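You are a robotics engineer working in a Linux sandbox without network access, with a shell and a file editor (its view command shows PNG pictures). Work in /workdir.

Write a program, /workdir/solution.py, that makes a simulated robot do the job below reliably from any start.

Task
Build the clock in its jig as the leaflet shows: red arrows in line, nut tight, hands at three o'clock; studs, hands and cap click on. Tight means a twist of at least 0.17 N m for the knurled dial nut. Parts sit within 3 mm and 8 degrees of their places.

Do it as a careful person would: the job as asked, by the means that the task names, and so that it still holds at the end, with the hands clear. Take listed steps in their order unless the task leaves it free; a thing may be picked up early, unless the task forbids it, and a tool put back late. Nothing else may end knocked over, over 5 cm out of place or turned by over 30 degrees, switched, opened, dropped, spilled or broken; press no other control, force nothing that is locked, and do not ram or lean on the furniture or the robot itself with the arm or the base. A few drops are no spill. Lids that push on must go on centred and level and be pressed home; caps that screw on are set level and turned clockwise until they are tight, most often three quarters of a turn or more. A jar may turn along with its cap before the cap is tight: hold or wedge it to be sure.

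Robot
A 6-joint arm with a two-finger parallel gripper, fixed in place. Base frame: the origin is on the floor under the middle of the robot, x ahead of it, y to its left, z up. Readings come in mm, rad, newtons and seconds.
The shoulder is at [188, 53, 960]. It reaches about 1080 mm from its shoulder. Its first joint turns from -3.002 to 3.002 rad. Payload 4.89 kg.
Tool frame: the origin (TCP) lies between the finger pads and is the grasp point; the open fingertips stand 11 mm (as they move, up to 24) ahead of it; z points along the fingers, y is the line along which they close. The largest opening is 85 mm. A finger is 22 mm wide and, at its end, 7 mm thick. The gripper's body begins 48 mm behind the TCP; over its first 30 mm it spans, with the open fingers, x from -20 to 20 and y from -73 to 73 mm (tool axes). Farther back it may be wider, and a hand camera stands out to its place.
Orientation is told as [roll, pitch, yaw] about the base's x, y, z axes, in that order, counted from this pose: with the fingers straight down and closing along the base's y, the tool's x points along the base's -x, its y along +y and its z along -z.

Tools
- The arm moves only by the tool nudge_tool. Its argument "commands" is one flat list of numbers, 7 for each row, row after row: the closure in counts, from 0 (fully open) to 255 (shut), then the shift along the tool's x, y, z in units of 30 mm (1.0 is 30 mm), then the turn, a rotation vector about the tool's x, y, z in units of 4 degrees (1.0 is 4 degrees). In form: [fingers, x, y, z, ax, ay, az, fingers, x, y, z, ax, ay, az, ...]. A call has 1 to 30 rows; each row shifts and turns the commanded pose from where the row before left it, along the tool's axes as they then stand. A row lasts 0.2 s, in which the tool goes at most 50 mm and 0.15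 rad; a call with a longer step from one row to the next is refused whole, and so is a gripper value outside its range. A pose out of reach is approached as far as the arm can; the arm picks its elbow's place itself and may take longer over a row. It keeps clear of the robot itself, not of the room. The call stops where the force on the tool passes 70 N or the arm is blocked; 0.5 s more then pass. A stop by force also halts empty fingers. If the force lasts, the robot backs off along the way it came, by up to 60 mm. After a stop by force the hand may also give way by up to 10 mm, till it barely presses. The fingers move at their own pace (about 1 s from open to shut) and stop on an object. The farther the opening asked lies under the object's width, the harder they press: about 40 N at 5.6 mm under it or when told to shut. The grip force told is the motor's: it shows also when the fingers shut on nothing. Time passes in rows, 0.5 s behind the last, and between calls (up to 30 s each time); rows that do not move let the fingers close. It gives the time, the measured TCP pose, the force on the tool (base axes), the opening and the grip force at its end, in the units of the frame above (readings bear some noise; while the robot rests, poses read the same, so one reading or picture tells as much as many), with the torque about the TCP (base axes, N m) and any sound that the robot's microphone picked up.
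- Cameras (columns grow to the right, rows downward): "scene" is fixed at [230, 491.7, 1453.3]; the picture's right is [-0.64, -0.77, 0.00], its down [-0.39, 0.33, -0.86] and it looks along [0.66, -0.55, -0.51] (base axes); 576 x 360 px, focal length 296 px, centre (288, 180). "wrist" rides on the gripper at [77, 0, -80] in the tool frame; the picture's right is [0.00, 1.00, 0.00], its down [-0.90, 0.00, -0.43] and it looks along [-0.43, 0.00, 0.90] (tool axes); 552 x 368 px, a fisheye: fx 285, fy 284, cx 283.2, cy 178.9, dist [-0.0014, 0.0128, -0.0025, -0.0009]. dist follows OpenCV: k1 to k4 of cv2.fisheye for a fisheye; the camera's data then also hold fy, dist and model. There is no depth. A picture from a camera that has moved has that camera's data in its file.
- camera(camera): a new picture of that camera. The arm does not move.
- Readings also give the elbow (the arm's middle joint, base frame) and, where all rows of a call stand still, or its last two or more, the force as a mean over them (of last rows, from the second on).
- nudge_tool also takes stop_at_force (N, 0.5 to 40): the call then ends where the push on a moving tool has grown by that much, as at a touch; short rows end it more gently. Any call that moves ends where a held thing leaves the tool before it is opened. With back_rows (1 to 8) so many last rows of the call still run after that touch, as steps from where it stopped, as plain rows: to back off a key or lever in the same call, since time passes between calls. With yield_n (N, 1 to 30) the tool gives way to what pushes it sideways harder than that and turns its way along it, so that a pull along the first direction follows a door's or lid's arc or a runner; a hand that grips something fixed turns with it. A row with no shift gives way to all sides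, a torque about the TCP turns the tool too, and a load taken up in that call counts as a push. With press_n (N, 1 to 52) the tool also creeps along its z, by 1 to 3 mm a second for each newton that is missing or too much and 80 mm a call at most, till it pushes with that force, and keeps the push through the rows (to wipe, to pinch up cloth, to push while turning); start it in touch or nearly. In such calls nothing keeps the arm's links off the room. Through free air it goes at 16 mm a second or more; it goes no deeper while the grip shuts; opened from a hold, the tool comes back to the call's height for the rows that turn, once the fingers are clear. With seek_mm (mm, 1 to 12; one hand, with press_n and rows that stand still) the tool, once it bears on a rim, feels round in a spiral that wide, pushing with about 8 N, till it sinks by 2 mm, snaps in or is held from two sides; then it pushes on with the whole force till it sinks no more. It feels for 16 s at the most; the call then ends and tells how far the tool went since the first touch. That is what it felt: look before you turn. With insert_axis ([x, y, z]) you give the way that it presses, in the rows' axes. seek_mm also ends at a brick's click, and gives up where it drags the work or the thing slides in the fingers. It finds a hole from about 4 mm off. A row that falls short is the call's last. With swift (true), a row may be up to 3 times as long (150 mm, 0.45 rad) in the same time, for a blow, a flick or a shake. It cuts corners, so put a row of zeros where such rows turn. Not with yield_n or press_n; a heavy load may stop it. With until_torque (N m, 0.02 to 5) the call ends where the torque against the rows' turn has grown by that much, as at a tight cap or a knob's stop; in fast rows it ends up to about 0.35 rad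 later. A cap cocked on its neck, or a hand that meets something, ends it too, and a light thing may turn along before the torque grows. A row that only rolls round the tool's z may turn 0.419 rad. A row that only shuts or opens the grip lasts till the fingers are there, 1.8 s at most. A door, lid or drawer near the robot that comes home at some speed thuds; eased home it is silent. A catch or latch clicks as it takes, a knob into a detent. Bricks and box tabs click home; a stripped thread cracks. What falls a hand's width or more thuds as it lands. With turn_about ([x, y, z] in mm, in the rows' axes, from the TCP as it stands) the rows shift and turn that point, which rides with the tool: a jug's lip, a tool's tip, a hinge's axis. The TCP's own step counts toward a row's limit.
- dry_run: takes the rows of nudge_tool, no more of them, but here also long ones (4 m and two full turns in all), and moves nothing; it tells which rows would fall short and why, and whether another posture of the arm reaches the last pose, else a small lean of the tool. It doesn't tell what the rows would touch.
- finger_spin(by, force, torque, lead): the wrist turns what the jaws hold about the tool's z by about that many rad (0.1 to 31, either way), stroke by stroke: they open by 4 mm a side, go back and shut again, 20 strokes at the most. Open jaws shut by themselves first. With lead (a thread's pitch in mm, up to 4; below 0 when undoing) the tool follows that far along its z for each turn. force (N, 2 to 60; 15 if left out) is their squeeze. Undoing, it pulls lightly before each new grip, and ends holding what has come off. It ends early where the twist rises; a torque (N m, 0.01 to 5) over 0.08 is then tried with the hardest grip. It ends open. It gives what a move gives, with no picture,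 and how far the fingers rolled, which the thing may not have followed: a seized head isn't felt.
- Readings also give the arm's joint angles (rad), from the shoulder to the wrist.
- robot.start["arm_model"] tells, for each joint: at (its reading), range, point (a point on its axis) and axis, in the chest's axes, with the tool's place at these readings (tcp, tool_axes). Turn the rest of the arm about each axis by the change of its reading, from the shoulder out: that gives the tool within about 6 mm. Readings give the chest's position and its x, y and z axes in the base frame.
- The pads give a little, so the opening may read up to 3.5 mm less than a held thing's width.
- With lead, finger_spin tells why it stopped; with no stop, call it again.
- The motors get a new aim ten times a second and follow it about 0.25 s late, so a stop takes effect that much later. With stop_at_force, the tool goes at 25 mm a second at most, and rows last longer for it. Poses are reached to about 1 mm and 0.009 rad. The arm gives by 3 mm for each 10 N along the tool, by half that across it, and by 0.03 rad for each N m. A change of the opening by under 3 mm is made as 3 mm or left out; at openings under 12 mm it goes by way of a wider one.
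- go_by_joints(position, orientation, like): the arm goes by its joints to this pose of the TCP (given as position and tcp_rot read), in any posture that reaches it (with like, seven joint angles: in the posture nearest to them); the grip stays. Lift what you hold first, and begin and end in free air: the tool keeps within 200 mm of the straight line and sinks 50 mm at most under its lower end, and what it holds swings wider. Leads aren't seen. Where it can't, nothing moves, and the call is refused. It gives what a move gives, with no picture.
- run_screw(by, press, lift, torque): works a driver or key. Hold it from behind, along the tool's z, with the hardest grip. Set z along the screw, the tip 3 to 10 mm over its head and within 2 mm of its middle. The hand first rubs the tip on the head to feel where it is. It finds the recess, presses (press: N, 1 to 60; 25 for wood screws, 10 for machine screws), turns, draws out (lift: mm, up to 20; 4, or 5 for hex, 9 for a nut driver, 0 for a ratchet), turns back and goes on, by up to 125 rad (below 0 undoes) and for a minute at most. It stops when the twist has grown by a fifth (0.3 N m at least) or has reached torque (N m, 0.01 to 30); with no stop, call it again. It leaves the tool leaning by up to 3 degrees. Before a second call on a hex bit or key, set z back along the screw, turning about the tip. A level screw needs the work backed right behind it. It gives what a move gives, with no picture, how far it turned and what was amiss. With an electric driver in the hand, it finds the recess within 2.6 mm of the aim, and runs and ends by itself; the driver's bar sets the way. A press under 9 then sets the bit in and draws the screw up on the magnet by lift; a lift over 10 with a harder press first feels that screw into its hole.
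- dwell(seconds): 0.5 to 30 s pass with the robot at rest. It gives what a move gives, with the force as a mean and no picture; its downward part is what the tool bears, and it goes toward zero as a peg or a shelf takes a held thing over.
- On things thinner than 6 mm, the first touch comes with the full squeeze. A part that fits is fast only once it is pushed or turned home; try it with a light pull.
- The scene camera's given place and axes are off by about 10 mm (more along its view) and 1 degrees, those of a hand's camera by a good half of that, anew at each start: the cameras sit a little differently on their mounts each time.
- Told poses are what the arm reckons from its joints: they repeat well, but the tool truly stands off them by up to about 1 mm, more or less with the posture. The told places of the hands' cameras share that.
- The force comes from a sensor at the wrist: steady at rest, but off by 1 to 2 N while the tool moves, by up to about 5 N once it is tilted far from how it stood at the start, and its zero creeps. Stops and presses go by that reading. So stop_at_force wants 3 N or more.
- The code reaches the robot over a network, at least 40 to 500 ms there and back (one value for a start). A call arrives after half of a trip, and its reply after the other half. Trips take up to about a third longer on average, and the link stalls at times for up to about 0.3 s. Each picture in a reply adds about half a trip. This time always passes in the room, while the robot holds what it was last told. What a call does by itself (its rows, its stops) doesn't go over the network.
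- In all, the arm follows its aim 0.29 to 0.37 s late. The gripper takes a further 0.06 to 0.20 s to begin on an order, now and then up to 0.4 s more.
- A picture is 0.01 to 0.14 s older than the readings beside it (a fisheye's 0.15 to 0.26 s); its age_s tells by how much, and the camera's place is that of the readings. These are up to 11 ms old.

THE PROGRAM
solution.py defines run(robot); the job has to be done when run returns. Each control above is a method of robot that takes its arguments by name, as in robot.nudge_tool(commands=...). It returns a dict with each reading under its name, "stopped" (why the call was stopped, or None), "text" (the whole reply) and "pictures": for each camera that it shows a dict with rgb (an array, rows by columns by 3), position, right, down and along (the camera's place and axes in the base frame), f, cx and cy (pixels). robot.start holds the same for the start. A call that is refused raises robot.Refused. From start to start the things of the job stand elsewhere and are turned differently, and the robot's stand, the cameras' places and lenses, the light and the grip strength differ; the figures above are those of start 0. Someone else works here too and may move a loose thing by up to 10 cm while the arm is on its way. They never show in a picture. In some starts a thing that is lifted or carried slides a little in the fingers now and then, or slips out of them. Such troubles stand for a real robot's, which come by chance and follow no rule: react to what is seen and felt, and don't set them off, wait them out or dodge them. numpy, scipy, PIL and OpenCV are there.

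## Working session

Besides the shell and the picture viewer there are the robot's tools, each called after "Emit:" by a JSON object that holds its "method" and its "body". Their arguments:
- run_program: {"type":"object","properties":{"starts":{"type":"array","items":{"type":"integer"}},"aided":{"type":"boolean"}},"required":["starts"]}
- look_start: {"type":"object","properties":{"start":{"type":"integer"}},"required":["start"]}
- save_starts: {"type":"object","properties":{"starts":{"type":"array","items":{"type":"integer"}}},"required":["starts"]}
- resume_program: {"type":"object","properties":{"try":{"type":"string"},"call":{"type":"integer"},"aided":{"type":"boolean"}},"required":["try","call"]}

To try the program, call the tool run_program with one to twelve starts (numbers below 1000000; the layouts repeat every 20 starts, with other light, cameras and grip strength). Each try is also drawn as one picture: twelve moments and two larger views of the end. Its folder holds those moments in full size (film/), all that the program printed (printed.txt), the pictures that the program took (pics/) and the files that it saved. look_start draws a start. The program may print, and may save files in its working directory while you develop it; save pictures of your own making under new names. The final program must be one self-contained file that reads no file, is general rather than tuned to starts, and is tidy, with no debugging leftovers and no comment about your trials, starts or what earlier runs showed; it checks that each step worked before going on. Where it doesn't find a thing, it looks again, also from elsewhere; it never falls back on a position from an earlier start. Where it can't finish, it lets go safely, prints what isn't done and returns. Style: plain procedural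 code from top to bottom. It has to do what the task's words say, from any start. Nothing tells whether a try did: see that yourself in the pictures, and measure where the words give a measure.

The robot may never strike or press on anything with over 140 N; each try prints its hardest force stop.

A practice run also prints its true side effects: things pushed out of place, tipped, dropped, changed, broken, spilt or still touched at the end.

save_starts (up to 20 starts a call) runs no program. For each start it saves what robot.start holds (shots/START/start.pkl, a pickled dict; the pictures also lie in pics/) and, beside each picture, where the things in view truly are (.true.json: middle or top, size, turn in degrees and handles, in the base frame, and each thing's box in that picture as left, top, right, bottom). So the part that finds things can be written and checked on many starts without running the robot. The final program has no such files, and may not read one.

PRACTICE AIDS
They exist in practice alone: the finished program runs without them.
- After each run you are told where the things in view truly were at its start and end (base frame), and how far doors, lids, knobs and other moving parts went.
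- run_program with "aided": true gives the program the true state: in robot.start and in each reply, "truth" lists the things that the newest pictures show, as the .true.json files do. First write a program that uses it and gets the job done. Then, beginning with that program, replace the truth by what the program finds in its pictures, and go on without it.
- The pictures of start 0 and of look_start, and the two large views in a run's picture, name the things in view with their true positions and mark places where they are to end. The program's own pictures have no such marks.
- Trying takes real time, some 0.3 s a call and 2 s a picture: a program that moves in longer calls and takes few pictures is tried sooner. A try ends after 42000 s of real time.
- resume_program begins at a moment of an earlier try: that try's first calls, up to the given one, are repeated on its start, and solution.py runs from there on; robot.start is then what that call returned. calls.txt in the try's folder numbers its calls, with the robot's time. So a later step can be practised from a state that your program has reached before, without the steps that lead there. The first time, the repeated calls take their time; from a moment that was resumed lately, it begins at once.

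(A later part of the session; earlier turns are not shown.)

```bash
cd /workdir && cat src/a_geometry.py src/b_camera.py src/b_parts.py src/c_fitting.py
```

```text
from functools import lru_cache
from itertools import product

import cv2
import numpy as np
from scipy.spatial.transform import Rotation

# ---------------------------------------------------------------- poses
# A pose is a 4 x 4 matrix. Lengths are in mm, angles in degrees.

UP = np.array([0.0, 0.0, 1.0])


def pose(place=(0, 0, 0), yaw=0.0, pitch=0.0, roll=0.0):
    T = np.eye(4)
    if yaw or pitch or roll:
        T[:3, :3] = Rotation.from_euler("xyz", [roll, pitch, yaw], degrees=True).as_matrix()
    T[:3, 3] = place
    return T


def inverse(T):
    return np.linalg.inv(T)


def carry(T, points):
    return np.asarray(points, float) @ T[:3, :3].T + T[:3, 3]


def shifted(T, by):
    return pose(by) @ T


def stepped(T, step):
    """T moved by three shifts and three turns (rad) along the base axes, about its own origin."""
    out = T.copy()
    out[:3, :3] = cv2.Rodrigues(np.array(step[3:6], float))[0] @ T[:3, :3]
    out[:3, 3] += step[:3]
    return out


def turned_about(point, axis, angle):
    """The motion that turns things about an axis through a point."""
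    return stepped(pose(point), np.r_[0, 0, 0, np.radians(angle) * np.asarray(axis)]) @ pose(-np.asarray(point))


def turn_between(A, B):
    """The rotation vector (rad, base axes) that leads from A to B."""
    return Rotation.from_matrix(B[:3, :3] @ A[:3, :3].T).as_rotvec()


def angle_between(A, B):
    return np.degrees(np.linalg.norm(turn_between(A, B)))


def gap(A, B):
    return np.linalg.norm(A[:3, 3] - B[:3, 3])


def heading(vector):
    return np.degrees(np.arctan2(vector[1], vector[0]))


def toward(yaw):
    return np.array([np.cos(np.radians(yaw)), np.sin(np.radians(yaw)), 0.0])


def wrap(angle):
    return (angle + 180.0) % 360.0 - 180.0


def tilt_of(T):
    return np.degrees(np.arccos(np.clip(T[2, 2], -1, 1)))


def unit(vectors):
    return vectors / (np.linalg.norm(vectors, axis=-1, keepdims=True) + 1e-12)


FINGERS_DOWN = pose(pitch=180)


def hand_pose(place, yaw=0.0, pitch=0.0, roll=0.0):
    """A tool pose. At yaw 0 the camera is on the robot's side; pitch below 0 points the fingers ahead."""
    return pose(place, yaw, pitch, roll) @ FINGERS_DOWN


def told_angles(T):
    """A tool pose's roll, pitch and yaw (rad), as the robot tells them."""
    return Rotation.from_matrix((T @ FINGERS_DOWN)[:3, :3]).as_euler("xyz").tolist()


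# ---------------------------------------------------------------- shapes
# A shape is a set of convex solids. It is matched to pictures by its edges.


def solid(outline, low, high, weight=1.0, smooth=False, bevel=None, paint=False, frame=None):
    """An upright prism on an anticlockwise outline. Without height it is a flat mark.

    weight tells how plainly its edges show, paint whether it has the shape's colour.
    With a bevel (height, share) it goes on to that height and tapers to that share of its width.
    """
    outline = np.array(outline, float)
    n, flat = len(outline), high == low
    rings = [(low, 1), (high + 0.01 * flat, 1)] + ([bevel] if bevel else [])
    corners = np.vstack([np.c_[outline * share, np.full(n, level)] for level, share in rings])
    if frame is not None:
        corners = carry(frame, corners)
    count = len(corners) - n
    i = np.arange(count)
    j = i - i % n + (i + 1) % n
    sides = unit(np.cross(corners[j] - corners[i], corners[i + n] - corners[i]))
    lid = UP if frame is None else frame[:3, 2]
    normals = np.vstack([sides, -lid, lid])
    offsets = np.sum(normals * corners[np.r_[i, 0, -1]], axis=1)
    # An edge has two corners, two faces, and a weight for when it is not part of the outline.
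    crease = np.full(count, 1.0 if flat else 0.4)
    on_top = i + n >= count
    edges = [np.c_[i + n, j + n, i, np.where(on_top, count + 1, i + n), crease * on_top]]
    if not flat:
        edges += [np.c_[i, j, i, np.full(count, count), crease][:n], np.c_[j, j + n, i, j, crease * (not smooth)]]
    return dict(corners=corners, normals=normals, offsets=offsets, edges=np.vstack(edges),
                low=corners.min(axis=0), high=corners.max(axis=0), weight=weight, flat=flat, paint=paint)


def circle(radius, x=0.0, y=0.0):
    angles = np.linspace(0, 2 * np.pi, 72 if radius > 30 else 24, endpoint=False)
    return np.c_[x + radius * np.cos(angles), y + radius * np.sin(angles)]


def disc(radius, low, high, x=0.0, y=0.0, **options):
    return solid(circle(radius, x, y), low, high, smooth=True, **options)


def box(x0, x1, y0, y1, low, high, **options):
    return solid([(x0, y0), (x1, y0), (x1, y1), (x0, y1)], low, high, **options)


def arrow(base, tip, half_width, level, **options):
    return solid([(base, -half_width), (tip, 0), (base, half_width)], level, level, **options)


def hidden(solids, points, eye):
    """Which points lie in or behind one of the solids, seen from the eye."""
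    out = np.zeros(len(points), bool)
    low, high = np.vstack([points, eye]).min(axis=0), np.vstack([points, eye]).max(axis=0)
    for s in solids:
        if s["flat"] or (s["low"] > high).any() or (s["high"] < low).any():
            continue
        start = points @ s["normals"].T - s["offsets"] + 0.05
        slope = (eye - points) @ s["normals"].T
        cross = -start / np.where(np.abs(slope) < 1e-9, 1e-9, slope)
        enter = np.where(slope < 0, cross, 0).max(axis=1).clip(0)
        leave = np.where(slope >= 0, cross, 1).min(axis=1)
        out |= enter < leave
    return out


def edge_points(solids, eye, spacing):
    """Points on the edges that the eye sees, with their directions and weights, in the shape's frame."""
    found = []
    for s in solids:
        if s["weight"] == 0:
            continue
        a, b, one, other = s["edges"][:, :4].astype(int).T
        front = s["normals"] @ eye > s["offsets"]
        weight = np.where(front[one] != front[other], 1.0, s["edges"][:, 4] * front[one]) * s["weight"]
        if s["flat"]:
            weight = np.full(len(a), s["weight"] * front[-1])
        span = s["corners"][b] - s["corners"][a]
        length = np.linalg.norm(span, axis=1)
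        count = np.where(weight > 0, np.ceil(length / spacing), 0).astype(int)
        edge = np.repeat(np.arange(len(a)), count)
        share = (np.arange(len(edge)) - np.repeat(np.cumsum(count) - count, count) + 0.5) / count[edge]
        points = s["corners"][a[edge]] + span[edge] * share[:, None]
        found.append(np.c_[points, unit(span[edge]), weight[edge] * length[edge] / count[edge]])
    found = np.vstack(found)
    found = found[~hidden(solids, found[:, :3], eye)]
    return found[:, :3], found[:, 3:6], found[:, 6]
# ---------------------------------------------------------------- the wrist camera

# How the camera truly sits against its told place: three shifts and three turns.
mount = np.zeros(6)


def new_view(picture, tool, opening):
    left, _, right = np.linalg.svd(np.array([picture["right"], picture["down"], picture["along"]], float).T)
    told = np.eye(4)
    told[:3, :3] = left @ right
    told[:3, 3] = picture["position"]
    rgb = np.asarray(picture["rgb"], np.uint8)
    return dict(rgb=rgb, smooth=cv2.GaussianBlur(rgb.astype(np.float32), (0, 0), 0.6), told=told, tool=tool, opening=opening,
                focal=np.array([picture["f"], picture["fy"]]), dist=np.array(picture["dist"]),
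                centre=np.array([picture["cx"], picture["cy"]]))


def camera_pose(view, error=None):
    return view["told"] @ stepped(np.eye(4), mount if error is None else error)


def eye_of(view):
    return camera_pose(view)[:3, 3]


def project(view, points, error=None):
    q = carry(inverse(camera_pose(view, error)), points)
    off_axis = np.hypot(q[..., 0], q[..., 1]) + 1e-9
    angle = np.arctan2(off_axis, q[..., 2])
    bent = angle * np.polyval(np.r_[view["dist"][::-1], 1], np.minimum(angle, 1.6) ** 2)
    return q[..., :2] * (bent / off_axis)[..., None] * view["focal"] + view["centre"]


def sample(image, pixels):
    pixels = pixels.astype(np.float32)
    return cv2.remap(image, pixels[..., 0], pixels[..., 1], cv2.INTER_LINEAR, borderMode=cv2.BORDER_REPLICATE)


@lru_cache(maxsize=64)
def gripper_solids(opening, margin=0.0):
    """The fingers, their links and the body, in the tool's frame."""
    half, tip = opening / 2, fingertip(opening)
    parts = []
    for side in (0, 180):
        # Outlines are given in the tool's y and z and are drawn out along its x.
        frame = pose(yaw=side) @ pose(yaw=90, roll=90)
        pad = [(half, tip + margin), (half, tip - 38), (half + 8 + margin, tip - 38),
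               (half + 8 + margin, tip + margin)]
        back = [(half + 6, tip - 6), (half + 6, tip - 40), (half + 24 + margin, tip - 40), (half + 9 + margin, tip - 6)]
        links = [(half, tip - 36), (4, -85), (70, -95), (max(66, half + 34), tip - 58), (half + 24, tip - 36)]
        parts += [solid(pad, -11 - margin, 11 + margin, frame=frame), solid(back, -9 - margin, 9 + margin, frame=frame),
                  solid(links, -20 - margin, 20 + margin, frame=frame)]
    return parts + [box(-24, 24, -40, 40, -90, -46)]


def fingertip(opening):
    """How far the fingertips stand ahead of the TCP."""
    return 11 + np.sqrt(57.5 ** 2 - (opening / 2 - 5.6) ** 2) - 44.1


def in_sight(view, points, margin=1.5):
    """Which points lie inside the picture and not behind the gripper."""
    pixels = project(view, points)
    rows, columns = view["rgb"].shape[:2]
    inside = (pixels > 3).all(axis=1) & (pixels < [columns - 4, rows - 4]).all(axis=1)
    inside &= np.linalg.norm(pixels - view["centre"], axis=1) < 300
    to_tool = inverse(view["tool"])
    return inside & ~hidden(gripper_solids(view["opening"], margin), carry(to_tool, points),
                            carry(to_tool, eye_of(view)))
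# ---------------------------------------------------------------- the things of the job

# Heights over the floor.
TABLE, PLATE, DIAL_FACE, SHAFT_TIP = 740.0, 748.0, 774.0, 805.0
# How high over the dial the nut rests on its thread before it is turned.
NUT_ON_THREAD = 5.7


def shape(solids, spacing=1.0, shading=0.5, paint="red", rests=(), turn=30, turned=False):
    """rests: how it can lie, the usual way first; turn: the step of yaw in a search; turned: it is alike all round its z."""
    corners = np.vstack([part["corners"] for part in solids])
    middle, core = (corners.min(axis=0) + corners.max(axis=0)) / 2, (solids[0]["low"] + solids[0]["high"]) / 2
    return dict(solids=solids, spacing=spacing, shading=shading, paint=paint, rests=rests, turn=turn, turned=turned,
                middle=middle, core=core, corners=corners, size=np.linalg.norm((corners - middle)[:, :2], axis=1).max())


def grounded(form, T):
    """The pose shifted so that the shape lies on the plane z = 0, with its middle over the origin."""
    return shifted(T, -carry(T, form["middle"]) * [1, 1, 0] - carry(T, form["corners"])[:, 2].min() * UP)


UPRIGHT, ON_ITS_SIDE, UPSIDE_DOWN = pose(), pose(pitch=90), pose(roll=180)
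ON_EDGE = [pose(roll=90), pose(roll=-90)]


def clock_hand(hole, half_width, length, paint):
    blade = [(5.5, -half_width), (length - 8, -half_width), (length, 0), (length - 8, half_width), (5.5, half_width)]
    solids = [disc(6.6, 0, 7, paint=True), disc(hole, 7, 7), disc(hole, 0, 0, frame=UPSIDE_DOWN),
              solid(blade, 5.6, 7, paint=True)]
    return shape(solids, 0.7, 0.15, paint, [pose(pitch=np.degrees(5.6 / (length - 6.6))), UPSIDE_DOWN, *ON_EDGE], 6)


# The jig's and the board's origins lie on their tops; x points to twelve o'clock.
JIG = shape([box(-87.5, 125.5, -87.5, 87.5, -8, 0), arrow(98, 122, 14, 0.3, weight=2, paint=True),
             *[disc(3.8, 0.4, 0.4, x, y, weight=2) for x in (-76, 76) for y in (-76, 76)],
             *[disc(8, 0, 20, *70 * toward(a)[:2], weight=0.5) for a in (0, 90, 180, 270)],
             *[box(*corners, 0, 9, weight=0.3) for corners in [
                 (-37.5, -29.5, -37.5, 37.5), (-29.5, 29.5, 29.5, 37.5), (-29.5, 29.5, -37.5, -29.5),
                 (29.5, 37.5, 14, 37.5), (29.5, 37.5, -37.5, -14)]]], 2.0, 0.5, "red", [UPRIGHT])
BOARD = shape([box(-72, 52, -125, 75, -8, 0, paint=True), box(-15, 25, 41, 59, 0, 18, weight=0.5),
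               *[disc(6, 0, 8, -50, y, weight=0.5) for y in (-85, -40, 5, 50)],
               *[disc(3, 8, 8, -50, y) for y in (-85, -40, 5, 50)],
               box(-8, 8, -31, -23, 0, 14, weight=0), box(13, 21, -103, -87, 0, 14, weight=0)],
              2.0, 0.5, "wood", [UPRIGHT], 5)
MOVEMENT = shape([box(-27.6, 27.6, -27.6, 27.6, 0, 18, paint=True), arrow(14, 26.2, 8.2, 18.2, weight=2),
                  box(-25.1, -13.9, -22.1, 22.1, 18.2, 18.2), disc(4.85, 18, 38), disc(3.65, 38, 45),
                  disc(2.45, 45, 52), disc(1.5, 52, 57)], 0.7, 0.5, "black",
                 [UPRIGHT, *[pose(pitch=tilt) @ pose(yaw=side) for tilt in (90, 124) for side in (0, 90, 180, 270)]], 10)
# The hanger's origin is the underside of its big hole; x points to its tail.
HANGER = shape([solid([(-12, -7.5), (-7.5, -12), (30.5, -12), (30.5, 12), (-7.5, 12), (-12, 7.5)], 0, 1.5),
                box(29, 30.5, -12, 12, -17, 0),
                solid([(29, -12), (44, -12), (52, -4), (52, 4), (44, 12), (29, 12)], -17, -15.5),
                disc(5.1, 1.5, 1.5), disc(5.1, 0, 0, frame=UPSIDE_DOWN),
                disc(2.8, -15.5, -15.5, x=43), disc(2.8, 17, 17, x=43, frame=UPSIDE_DOWN)],
               1.0, 1.0, "red", [pose(pitch=-22.5), UPSIDE_DOWN, *ON_EDGE], 10)
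STUD_HOLES = [70 * toward(a) for a in (0, -90, 180, 90)]
DIAL = shape([disc(85, 0, 6, paint=True), arrow(44.5, 56.3, 6.2, 6.3, weight=2), disc(5.15, 6, 6),
              *[disc(3.3, 6, 6, *hole[:2]) for hole in STUD_HOLES]], 1.5, 0.3, "blue", [UPRIGHT], 360)
DIAL_REST = shape([disc(48, -28, 0)])
NUT = shape([disc(11.85, 0, 9, paint=True), disc(5.1, 9, 9, weight=0.5), disc(5.1, 0, 0, weight=0.5, frame=UPSIDE_DOWN)],
            0.7, 0.3, "brass", [UPRIGHT, ON_ITS_SIDE], turned=True)
# A stud's origin is the underside of its head.
STUD = shape([disc(6.85, 0, 9.6, bevel=(12, 0.57), paint=True),
              disc(2.8, 0, 4.4, bevel=(5.5, 0.7), paint=True, frame=UPSIDE_DOWN)],
             0.7, 0.3, "brass", [ON_ITS_SIDE, UPSIDE_DOWN, pose(pitch=48)], turned=True)
CAP = shape([disc(6.45, 0, 8.3, bevel=(10.8, 0.79), paint=True), disc(1.6, 0, 0, frame=UPSIDE_DOWN)],
            0.7, 0.3, "red", [UPRIGHT, ON_ITS_SIDE, UPSIDE_DOWN], turned=True)
# The leaflet's origin is the middle of its foot; it leans back along x.
LEAFLET = shape([solid([(0, 0), (3, 0), (127, 265), (124, 265)], -210, 210, frame=pose(roll=90)),
                 solid([(2, 0), (193, 0), (126, 265)], -210, 210, weight=0, frame=pose(roll=90))], 4.0, 0.6)
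LEAFLET_FOOT = shape([box(0, 15, -210, 210, 0, 0, paint=True)], 4.0, 0.6, "white")
# The table with the partition behind it and the wall beside it, from the jig's origin.
ROOM = shape([box(-232, 600, -800, 660, -60, -8), box(460, 600, -800, 900, -8, 600), box(-900, 600, -900, -700, -8, 900)])

# The loose things, in the order in which they are searched for.
BRASS_STUDS = ["brass stud A", "brass stud B", "brass stud C"]
FORMS = {"board": BOARD, "dial": DIAL, "movement": MOVEMENT, "hour hand": clock_hand(3.7, 3.6, 44.5, "yellow"),
         "minute hand": clock_hand(2.6, 3.0, 60.5, "orange"), "nut": NUT, "cap": CAP,
         **{name: STUD for name in BRASS_STUDS}, "white stud": dict(STUD, paint="white", shading=0.6), "hanger": HANGER}
# ---------------------------------------------------------------- matching shapes to pictures


def edge_strength(step, colour, level, shading):
    """How strongly a step between two colours speaks for an edge.

    A change of hue counts in full. A change of brightness, which may be a shadow, counts by the share `shading`.
    """
    hue = np.cross(step, colour) / level ** 2
    return np.concatenate([hue, shading * step.sum(axis=-1, keepdims=True) / (np.sqrt(3) * level)], axis=-1)


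def trace_edges(view, shape, T, reach, blockers=()):
    """Look across each edge of the shape for the nearest clear edge in the picture."""
    eye = eye_of(view)
    distance = np.linalg.norm(eye - T[:3, 3])
    local, along, weight = edge_points(shape["solids"], carry(inverse(T), eye), max(distance / 140, shape["spacing"]))
    points = carry(T, local)
    keep = in_sight(view, points) & ~hidden(blockers, points, eye)
    seen = weight[keep].sum() / max(weight.sum(), 1e-9)
    if keep.sum() < 4:
        return None
    local, along, weight, points = local[keep], along[keep], weight[keep], points[keep]
    pixels = project(view, points)
    tangent = project(view, carry(T, local + 0.1 * along)) - pixels
    weight = weight * np.linalg.norm(tangent, axis=1) * 10
    across = unit(tangent)[:, ::-1] * [1, -1]
    offsets = np.arange(-reach - 1.5, reach + 1.6, 0.5)
    line = pixels[:, None] + across[:, None] * offsets[None, :, None]
    sideways = unit(tangent)[:, None] * 0.8
    before, after = sample(view["smooth"], line - sideways), sample(view["smooth"], line + sideways)
    colours = (before + after) / 2
    level = np.linalg.norm(colours, axis=2).mean(axis=1)[:, None, None] + 30
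    middle = colours[:, 2:-2]
    strength = np.linalg.norm(edge_strength((colours[:, 4:] - colours[:, :-4]), middle, level, shape["shading"]), axis=2)
    crosswise = np.linalg.norm(edge_strength((after - before)[:, 2:-2] * 1.25, middle, level, shape["shading"]), axis=2)
    offsets = offsets[2:-2]
    left, centre, right = strength[:, :-2], strength[:, 1:-1], strength[:, 2:]
    clear = (centre >= left) & (centre >= right) & (centre > 1.3 * crosswise[:, 1:-1])
    merit = clear * np.sqrt(centre) * np.exp(-0.5 * (offsets[1:-1] / (0.8 * reach)) ** 2)
    row, best = np.arange(len(pixels)), merit.argmax(axis=1)
    bend = (2 * centre - left - right)[row, best] + 1e-9
    offset = offsets[1:-1][best] + 0.25 * np.clip((right - left)[row, best] / bend, -1, 1)
    peak = (centre * clear)[row, best]
    return dict(view=view, local=local, across=across, target=pixels + across * offset[:, None], miss=offset,
                weight=weight, trust=peak ** 2 / (peak ** 2 + 0.03 ** 2), seen=seen)


def edge_misses(traces, T, error=None):
    return np.concatenate([np.sum((project(t["view"], carry(T, t["local"]), error) - t["target"]) * t["across"], axis=1)
                           for t in traces])


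def solve_robustly(misses, start, weight, prior, spread, scale):
    """Gauss-Newton steps on misses(x) in pixels, with outliers weighed down and x held near the prior."""
    x = start.copy()
    nudges = np.diag(np.minimum(spread, 1.0) * 1e-3)
    for _ in range(3):
        now = misses(x)
        slopes = np.stack([(misses(x + n) - now) / n.sum() for n in nudges], axis=1)
        w = weight / (1 + (now / scale) ** 2) ** 2
        hold = np.diag(1 / spread ** 2)
        x -= np.linalg.solve(slopes.T @ (slopes * w[:, None]) + hold, slopes.T @ (w * now) + hold @ (x - prior))
    return x


def support(traces):
    """The share of a shape's edges that the pictures bear out."""
    total = sum(t["weight"].sum() for t in traces)
    return sum((t["weight"] * t["trust"] * np.exp(-0.5 * (t["miss"] / 0.9) ** 2)).sum() for t in traces) / max(total, 1e-9)


def fit(views, shape, T, spread, reaches=(5, 3, 2, 2), blockers=(), axes=np.eye(3)):
    """Refine a pose. spread: how far it may be off, in mm and degrees, along and about the axes.

    Returns the pose, the share of its edges in sight that is borne out, and the share that is in sight.
    """
    def moved(x):
        turn = axes @ x[3:]
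        return stepped(T, np.r_[axes @ x[:3], turn - shape["turned"] * (turn @ T[:3, 2]) * T[:3, 2]])

    spread = np.array(spread, float) * [1, 1, 1, *[np.pi / 180] * 3]
    step, traces = np.zeros(6), []
    for reach in (*reaches, None):
        traces = [t for t in (trace_edges(v, shape, moved(step), reach or 2, blockers) for v in views) if t]
        if not traces or reach is None:
            break
        weight = np.concatenate([t["weight"] * t["trust"] for t in traces]) / 4
        step = solve_robustly(lambda x: edge_misses(traces, moved(x)), step, weight, 0 * step, spread, 0.5 * reach)
    return moved(step), support(traces), max((t["seen"] for t in traces), default=0.0)
```

```bash
cd /workdir && cat src/c_search.py src/d_arm.py src/d_world.py
```

```text
# ---------------------------------------------------------------- searching pictures for shapes

# The table's colour as this camera shows it.
cast = np.ones(3)


def free_pixels(view):
    """A mask of the picture without the gripper, the borders and the lens's dark corners."""
    if "free" not in view:
        mask = np.zeros(view["rgb"].shape[:2], np.uint8)
        cv2.circle(mask, tuple(int(c) for c in view["centre"]), 300, 1, -1)
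        mask[:3], mask[-3:], mask[:, :3], mask[:, -3:] = 0, 0, 0, 0
        for part in gripper_solids(view["opening"], 3.0)[:-1]:
            outline = project(view, carry(view["tool"], part["corners"]))
            cv2.fillConvexPoly(mask, cv2.convexHull(outline.astype(np.int32)), 0)
        view["free"] = mask
    return view["free"]


def learn_cast(views):
    """Take the commonest greyish colour at table height for neutral."""
    area = np.stack(np.meshgrid(np.arange(500, 800, 6.0), np.arange(-600, 350, 6.0), [TABLE]), axis=-1)[:, :, 0]
    found = []
    for view in views:
        pixels = project(view, area)
        found.append(sample(view["rgb"], pixels)[sample(free_pixels(view), pixels) > 0])
    found = np.vstack(found).astype(float) + 1
    found /= found.mean(axis=1, keepdims=True)
    cast[:] = np.median(found[np.ptp(found, axis=1) < 0.45], axis=0)


# Each paint's hue, how far that may stray, and its least saturation.
HUES = dict(red=(358, 16, 0.35), orange=(22, 11, 0.35), brass=(42, 16, 0.35), yellow=(57, 16, 0.15), wood=(35, 25, 0.1),
            blue=(225, 60, 0.1))


def paint_map(view, paint):
    """How much each pixel looks like the paint, from 0 to 1."""
    if paint not in view:
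        balanced = np.minimum(view["rgb"] / cast, 255 / cast.max()) if paint == "yellow" else view["rgb"] / cast
        hue, saturation, value = cv2.split(cv2.cvtColor(balanced.astype(np.float32), cv2.COLOR_RGB2HSV))
        saturation = saturation * value / (value + 6)
        if paint in HUES:
            middle, width, least = HUES[paint]
            view[paint] = np.exp(-(wrap(hue - middle) / width) ** 4) * np.clip((saturation - least) / 0.45, 0, 1)
        elif paint == "black":
            view[paint] = np.clip(3 - 4 * value / np.median(value), 0, 1) * np.clip(2 - saturation / 0.25, 0, 1)
        else:
            low = np.clip(value * (1 - saturation), 0, 255)
            usual = cv2.medianBlur(low[::4, ::4].astype(np.uint8), 25).astype(np.float32)
            usual = cv2.resize(usual, low.shape[::-1]) + 1
            lighter = np.clip((low - usual) / np.clip(0.5 * (255 - usual), 15, 0.4 * usual + 15), 0, 1)
            view[paint] = lighter * np.clip(2 - saturation / 0.17, 0, 1)
    return view[paint]


def top_maps(views, area, height, cell, form, blur, blockers):
    """Seen from above at one height over the ground, merged over the views: the edges' doubled directions, and the paint."""
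    x0, x1, y0, y1 = area
    size = int((x1 - x0) / cell / 8) * 8, int((y1 - y0) / cell / 8) * 8
    coarse = np.stack(np.meshgrid(x0 + cell * (np.arange(0, size[0], 8) + 3.5), y0 + cell * (np.arange(0, size[1], 8) + 3.5),
                                  [height], indexing="ij"), axis=-1)[:, :, 0]
    coarse[..., 2] += ground(coarse)
    total = np.zeros((*size, 4), np.float32)
    for view in views:
        rays = eye_of(view) - coarse
        distance = np.linalg.norm(rays, axis=-1)
        worth = (rays[..., 2] / distance) ** 4 * (300 / distance) ** 3
        worth[worth > 0.004] *= ~hidden(blockers, coarse[worth > 0.004], eye_of(view))
        pixels, weight = (cv2.resize(a.astype(np.float32), size[::-1]) for a in (project(view, coarse), worth))
        weight *= cv2.erode(sample(free_pixels(view), pixels), np.ones((5, 5)))
        rows, columns = np.nonzero(weight > 0.004)
        if len(rows) == 0:
            continue
        window = np.s_[rows.min():rows.max() + 1, columns.min():columns.max() + 1]
        colour = cv2.GaussianBlur(sample(view["rgb"], pixels[window]).astype(np.float32), (0, 0), 0.8)
        level_of = np.linalg.norm(colour, axis=2, keepdims=True) + 30
        dx, dy = (edge_strength(cv2.Sobel(colour, -1, *order) / 4, colour, level_of, form["shading"])
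                  for order in ((0, 1), (1, 0)))
        xx, yy, xy = (np.einsum("ijk,ijk->ij", a, b) for a, b in ((dx, dx), (dy, dy), (dx, dy)))
        strength = xx + yy + 0.035 ** 2
        paint = sample(paint_map(view, form["paint"]), pixels[window])
        layers = np.dstack([(xx - yy) / strength, 2 * xy / strength, paint, np.ones_like(paint)])
        total[window] += layers * weight[window][..., None]
    *edges, paint = cv2.split(total[..., :3] / (total[..., 3:] + 0.004))
    return [cv2.GaussianBlur(layer, (0, 0), blur) * max(1.0, blur) for layer in edges] + [paint]


def top_template(form, T, cell, eye, height):
    """What top_maps would show of a shape that lies at the origin, in a picture taken from the eye."""
    def flat(points):
        rays = carry(T, points) - eye
        return (eye + rays * (height - eye[2]) / rays[:, 2:])[:, :2] / cell

    half = int(np.abs(flat(form["corners"])).max()) + 6
    points, along, weight = edge_points(form["solids"], carry(inverse(T), eye), cell / 2)
    along = flat(points + 0.01 * along) - flat(points)
    weight = weight * np.linalg.norm(along, axis=1)
    doubled = 2 * np.arctan2(along[:, 1], along[:, 0])
    template = np.zeros((2 * half + 1, 2 * half + 1, 3), np.float32)
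    rows, columns = (np.round(flat(points)).astype(int) + half).T
    np.add.at(template, (rows, columns), -np.c_[np.cos(doubled), np.sin(doubled), 0 * doubled] * weight[:, None] / weight.sum())
    inside = np.zeros(template.shape[:2], np.uint8)
    for part in form["solids"]:
        if part["paint"]:
            outline = (flat(part["corners"])[:, ::-1] + half) * 16
            cv2.fillConvexPoly(inside, cv2.convexHull(outline.astype(np.int32)), 1, shift=4)
    around = cv2.dilate(inside, np.ones((9, 9))) - cv2.dilate(inside, np.ones((3, 3)))
    template[..., 2] = inside / max(inside.sum(), 1) - around / max(around.sum(), 1)
    return template


def match(layers, template):
    return sum(cv2.filter2D(layer, -1, part, borderType=cv2.BORDER_CONSTANT) for layer, part in zip(layers, cv2.split(template)))


def scaled_about(image, point, scale):
    if scale == 1:
        return image
    return cv2.warpAffine(image, np.c_[scale * np.eye(2), (1 - scale) * point[::-1]], image.shape[::-1])


def search(views, form, ways, area, cell, count, blur=0.7, blockers=(), lifts=None):
    """The likeliest poses of a shape in an area, so many for each way to lie, best first and with their scores.

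    A way is a pose on the ground at the origin, the height at which it shows best, and the yaws to try.
    The pictures are matched as if all were taken from straight above. With lifts, the heights by which the shape
    may lie higher, each is matched from its own side; that holds in a small area only.
    """
    corner, centre = np.array([area[0], area[2], 0.0]), np.array([np.mean(area[:2]), np.mean(area[2:]), 0.0])
    centre[2] = ground(centre)
    groups = [([view], eye_of(view) - centre) for view in views] if lifts else [(views, 1e4 * UP)]
    maps, found = {}, []
    for lying, height, yaws in ways:
        if height not in maps:
            maps[height] = [top_maps(group, area, height, cell, form, blur, blockers) for group, _ in groups]
        trials, best, best_trial = list(product(yaws, lifts or [0])), -1.0, 0
        for number, (yaw, lift) in enumerate(trials):
            if lift == trials[0][1]:
                scores = [match(layers, top_template(form, pose(yaw=yaw) @ lying, cell, eye, height))
                          for layers, (_, eye) in zip(maps[height], groups)]
            score = sum(scaled_about(one, (eye + centre - corner)[:2] / cell, 1 - lift / (eye[2] - height))
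                        for one, (_, eye) in zip(scores, groups)) / len(groups)
            best, best_trial = np.maximum(best, score), np.where(score > best, number, best_trial)
        for _ in range(count):
            row, column = np.unravel_index(best.argmax(), best.shape)
            place, (yaw, lift) = corner + [row * cell, column * cell, 0], trials[best_trial[row, column]]
            found.append((pose(place + (ground(place) + lift) * UP, yaw) @ lying, best[row, column]))
            cv2.circle(best, (int(column), int(row)), int(max(0.5 * form["size"], 11) / cell), -1.0, -1)
    return sorted(found, key=lambda pair: -pair[1])


def paint_share(views, form, T, blockers=()):
    """How much of the shape's painted parts shows that paint; a middling share if it has none."""
    parts = [part["corners"] for part in form["solids"] if part["paint"]]
    if not parts:
        return 0.4
    inner = [share * corners + (1 - share) * corners.mean(axis=0) for corners in parts for share in (0.3, 0.6)]
    points = carry(T, np.vstack(inner))
    total = weight = 1e-9
    for view in views:
        seen = points[in_sight(view, points) & ~hidden(blockers, points, eye_of(view))]
        if len(seen):
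            nearness = np.linalg.norm(eye_of(view) - T[:3, 3]) ** -2
            total += nearness * sample(paint_map(view, form["paint"]), project(view, seen)[None]).sum()
            weight += nearness * len(seen)
    return total / (weight + 1e-8)
# ---------------------------------------------------------------- the arm's build

SHOULDER = np.array([60.0, 0.0, 960.0])
UPPER_ARM, FOREARM, SIDE_OFFSET, WRIST_LINK, HAND_LENGTH = 425.0, 392.0, 134.0, 100.0, 242.0

# aim: the commanded tool pose; tool: the measured one; counts: the commanded closure;
# wrist: 1, or -1 while the wrist is folded over, which lets the hand come in low and pointing outward;
# held: the name of the held part; grip: its pose in the tool's frame; load: balls that fill it;
# looks: the pictures that show it so; first_grip: its pose before them; width: the opening at which it is held;
# snapped: whether it was heard to click on; offsets: the camera's told places in the tool's frame.
arm = dict(aim=None, tool=None, counts=0.0, reply=None, wrist=1, held=None, grip=None, load=(), looks=[],
           first_grip=None, width=-1.0, snapped=False, offsets=[])


def cross(a, b):
    return np.array([a[1] * b[2] - a[2] * b[1], a[2] * b[0] - a[0] * b[2], a[0] * b[1] - a[1] * b[0]])


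def arm_posture(place, ahead):
    """The arm's build for a TCP place and a finger direction."""
    wrist = place - HAND_LENGTH * ahead
    span = np.linalg.norm((wrist - SHOULDER)[:2])
    swing = heading(wrist - SHOULDER) - np.degrees(np.arcsin(min(1.0, SIDE_OFFSET / span)))
    outward, left = toward(swing), toward(swing + 90)
    link = unit(cross(ahead, left)) * arm["wrist"]
    bend = wrist - WRIST_LINK * link
    forearm_end = bend - SIDE_OFFSET * left
    stretch = np.linalg.norm(forearm_end - SHOULDER)
    along = (forearm_end - SHOULDER) / stretch
    share = min((stretch ** 2 + UPPER_ARM ** 2 - FOREARM ** 2) / (2 * stretch), UPPER_ARM)
    elbow = SHOULDER + along * share + cross(along, left) * np.sqrt(UPPER_ARM ** 2 - share ** 2)
    forearm_dip, link_dip = (heading((v @ outward, -v[2])) for v in (forearm_end - elbow, link))
    return dict(wrist=wrist, bend=bend, forearm_end=forearm_end, elbow=elbow, link=link, left=left, span=span,
                stretch=stretch, fold=wrap(link_dip - forearm_dip + 10) - 10)


def wrist_roll(T):
    """The last joint's angle at a tool pose."""
    link = arm_posture(T[:3, 3], T[:3, 2])["link"]
    return np.degrees(np.arctan2(link @ T[:3, 1], -link @ T[:3, 0]))


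def rolled_pose(place, ahead, roll):
    """The tool pose with this finger direction and this angle of the last joint."""
    link = arm_posture(place, ahead)["link"]
    T = pose(place)
    T[:3, :3] = np.c_[-link, cross(ahead, -link), ahead]
    return T @ pose(yaw=roll)


def wrist_room(T, posture):
    """The room between the gripper's body and the forearm's end. Under about 12 mm the robot may refuse to go on."""
    return np.linalg.norm(abs((posture["forearm_end"] - T[:3, 3]) @ T[:3, :3]) - (0, 45, 115)) - 74


def within_reach(T):
    posture = arm_posture(T[:3, 3], T[:3, 2])
    return (230 < posture["stretch"] < UPPER_ARM + FOREARM - 12 and posture["span"] > 230
            and (-175 if posture["stretch"] > 345 else -125) < posture["fold"] < 148
            and abs(wrist_roll(T)) < 169 and abs(T[:3, 2] @ posture["left"]) < 0.96 and wrist_room(T, posture) > 0)
# ---------------------------------------------------------------- what stands where, and keeping clear of it

# world: the things whose poses are known; lost: where the others were last; built: the parts in the clock;
# handled: the parts that have been in the fingers, and so may have come to lie any way up;
# shunned: tool poses at which something has gone wrong.
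world, lost, built, handled, shunned = {}, {}, [], set(), []


def placed(form, T):
    """A shape's solids at a pose."""
    solids = []
    for part in form["solids"]:
        normals, corners = part["normals"] @ T[:3, :3].T, carry(T, part["corners"])
        solids.append(dict(part, corners=corners, normals=normals, offsets=part["offsets"] + normals @ T[:3, 3],
                           low=corners.min(axis=0), high=corners.max(axis=0)))
    return solids


def remember(name, form, T):
    solids = [part for part in placed(form, T) if not part["flat"]]
    world[name] = dict(form=form, pose=T, solids=solids, low=np.min([s["low"] for s in solids], axis=0),
                       high=np.max([s["high"] for s in solids], axis=0))


def forget(name):
    lost[name] = world.pop(name)["pose"]


def pose_of(name):
    return world[name]["pose"]


def ground(points):
    """The height of the table, or of the plate or dial on it, under the points."""
    level = np.full(np.shape(points)[:-1], TABLE)
    for name in {"jig", "board", "dial", "dial rest" if "dial" in built else "dial"} & set(world):
        plate = world[name]["solids"][0]
        over = (points @ plate["normals"][:-2].T < plate["offsets"][:-2]).all(axis=-1)
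        level[over] = np.maximum(level[over], plate["corners"][len(plate["corners"]) // 2:, 2].mean())
    return level


def middle_of(name):
    return carry(pose_of(name), world[name]["form"]["middle"])


def solids_but(*names):
    return [s for name, thing in world.items() if name not in names for s in thing["solids"]]


def chain(start, end, count, mirror=((1, 1),)):
    """Balls (x, y, z, radius) along a line, with their mirror images in x and y."""
    return np.vstack([np.linspace(start, end, count) * [sx, sy, 1, 1] for sx, sy in mirror])


@lru_cache(maxsize=None)
def hand_balls(width):
    """Balls that fill the gripper and its camera, in the tool's frame."""
    half, tip = width / 2, fingertip(width)
    both, four = ((1, 1), (1, -1)), ((1, 1), (1, -1), (-1, 1), (-1, -1))
    knuckle = (6, 53.5 + 11 * (width / 85) ** 2, -65 - 0.2 * max(width - 24, 0), 9)
    return np.vstack([
        *[chain((-10.5, half + y, tip - z, 0.5), (10.5, half + y, tip - z, 0.5), 7, both)
          for y, z in ((0.5, 0.5), (3.5, 0.5), (6.5, 0.5), (0.5, 4), (6.5, 4), (0.5, 8), (7, 8), (0.5, 13), (7, 13))],
        chain((7, half + 4, tip - 16, 4), (7, half + 4, tip - 36, 4), 4, four),
        chain((4, half + 6, tip - 15, 5), (4, half + 15, tip - 38, 10), 4, four),
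        chain((6, half + 18, tip - 46, 9), knuckle, 4, four),
        chain(knuckle, (6, 32, -92, 10), 3, four),
        chain((12, half + 8, tip - 47, 8), (12, 14, -75, 8), 4, four),
        chain((0, 0, -70, 22), (0, 20, -72, 22), 2, both),
        [(*40 * toward(a)[:2], -88, 15) for a in range(0, 360, 45)],
        chain((0, 0, -110, 46), (0, 0, -290, 52), 6),
        chain((82, 0, -91, 24), (50, 0, -110, 24), 3)])


def filling(form, T):
    """Small balls that fill a shape at a pose."""
    step = max(4.0, form["size"] / 7)
    low, high = form["corners"].min(axis=0), form["corners"].max(axis=0)
    sides = [np.linspace(a, b, int((b - a) / step) + 2) for a, b in zip(low, high)]
    grid = np.array(list(product(*sides)))
    depth = np.min([(grid @ s["normals"].T - s["offsets"]).max(axis=1) for s in form["solids"]], axis=0)
    return np.c_[carry(T, grid), np.ones(len(grid))][depth < step / 2]


def body_balls(T, width, load=()):
    """The hand, what it holds, the wrist and the forearm at a tool pose."""
    local = np.vstack([hand_balls(round(width)), np.reshape(load, (-1, 4))])
    posture = arm_posture(T[:3, 3], T[:3, 2])
    bend, end, elbow = posture["bend"], posture["forearm_end"], posture["elbow"]
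    return np.vstack([np.c_[carry(T, local[:, :3]), local[:, 3]],
                      np.linspace([*posture["wrist"], 58], [*bend, 70], 3),
                      np.linspace([*bend, 70], [*end, 86], 3), np.linspace([*end, 70], [*elbow, 65], 5)])


def clearance(balls, but=(), enough=12.0, above=1):
    """The least room between the balls and the known things. Room above a thing counts `above` times."""
    least = enough
    reach = balls[:, 3:] + enough
    lows, highs = balls[:, :3] - reach, balls[:, :3] + reach
    for name, thing in world.items():
        if name in but:
            continue
        near = balls[((highs > thing["low"]) & (lows < thing["high"])).all(axis=1)]
        for s in thing["solids"] if len(near) else ():
            rooms = (near[:, :3] @ s["normals"].T - s["offsets"] - near[:, 3:]) * np.where(s["normals"][:, 2] > 0.95, above, 1)
            least = min(least, rooms.max(axis=1).min())
    return least


def room_along(poses, width, load=(), but=(), enough=12.0, above=1):
    """The least room that the arm has on its way through the poses; far below zero if one is out of reach."""
    if not all(within_reach(T) for T in poses):
        return -1000.0
    return clearance(np.vstack([body_balls(T, width, load) for T in poses]), but, enough, above)
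```

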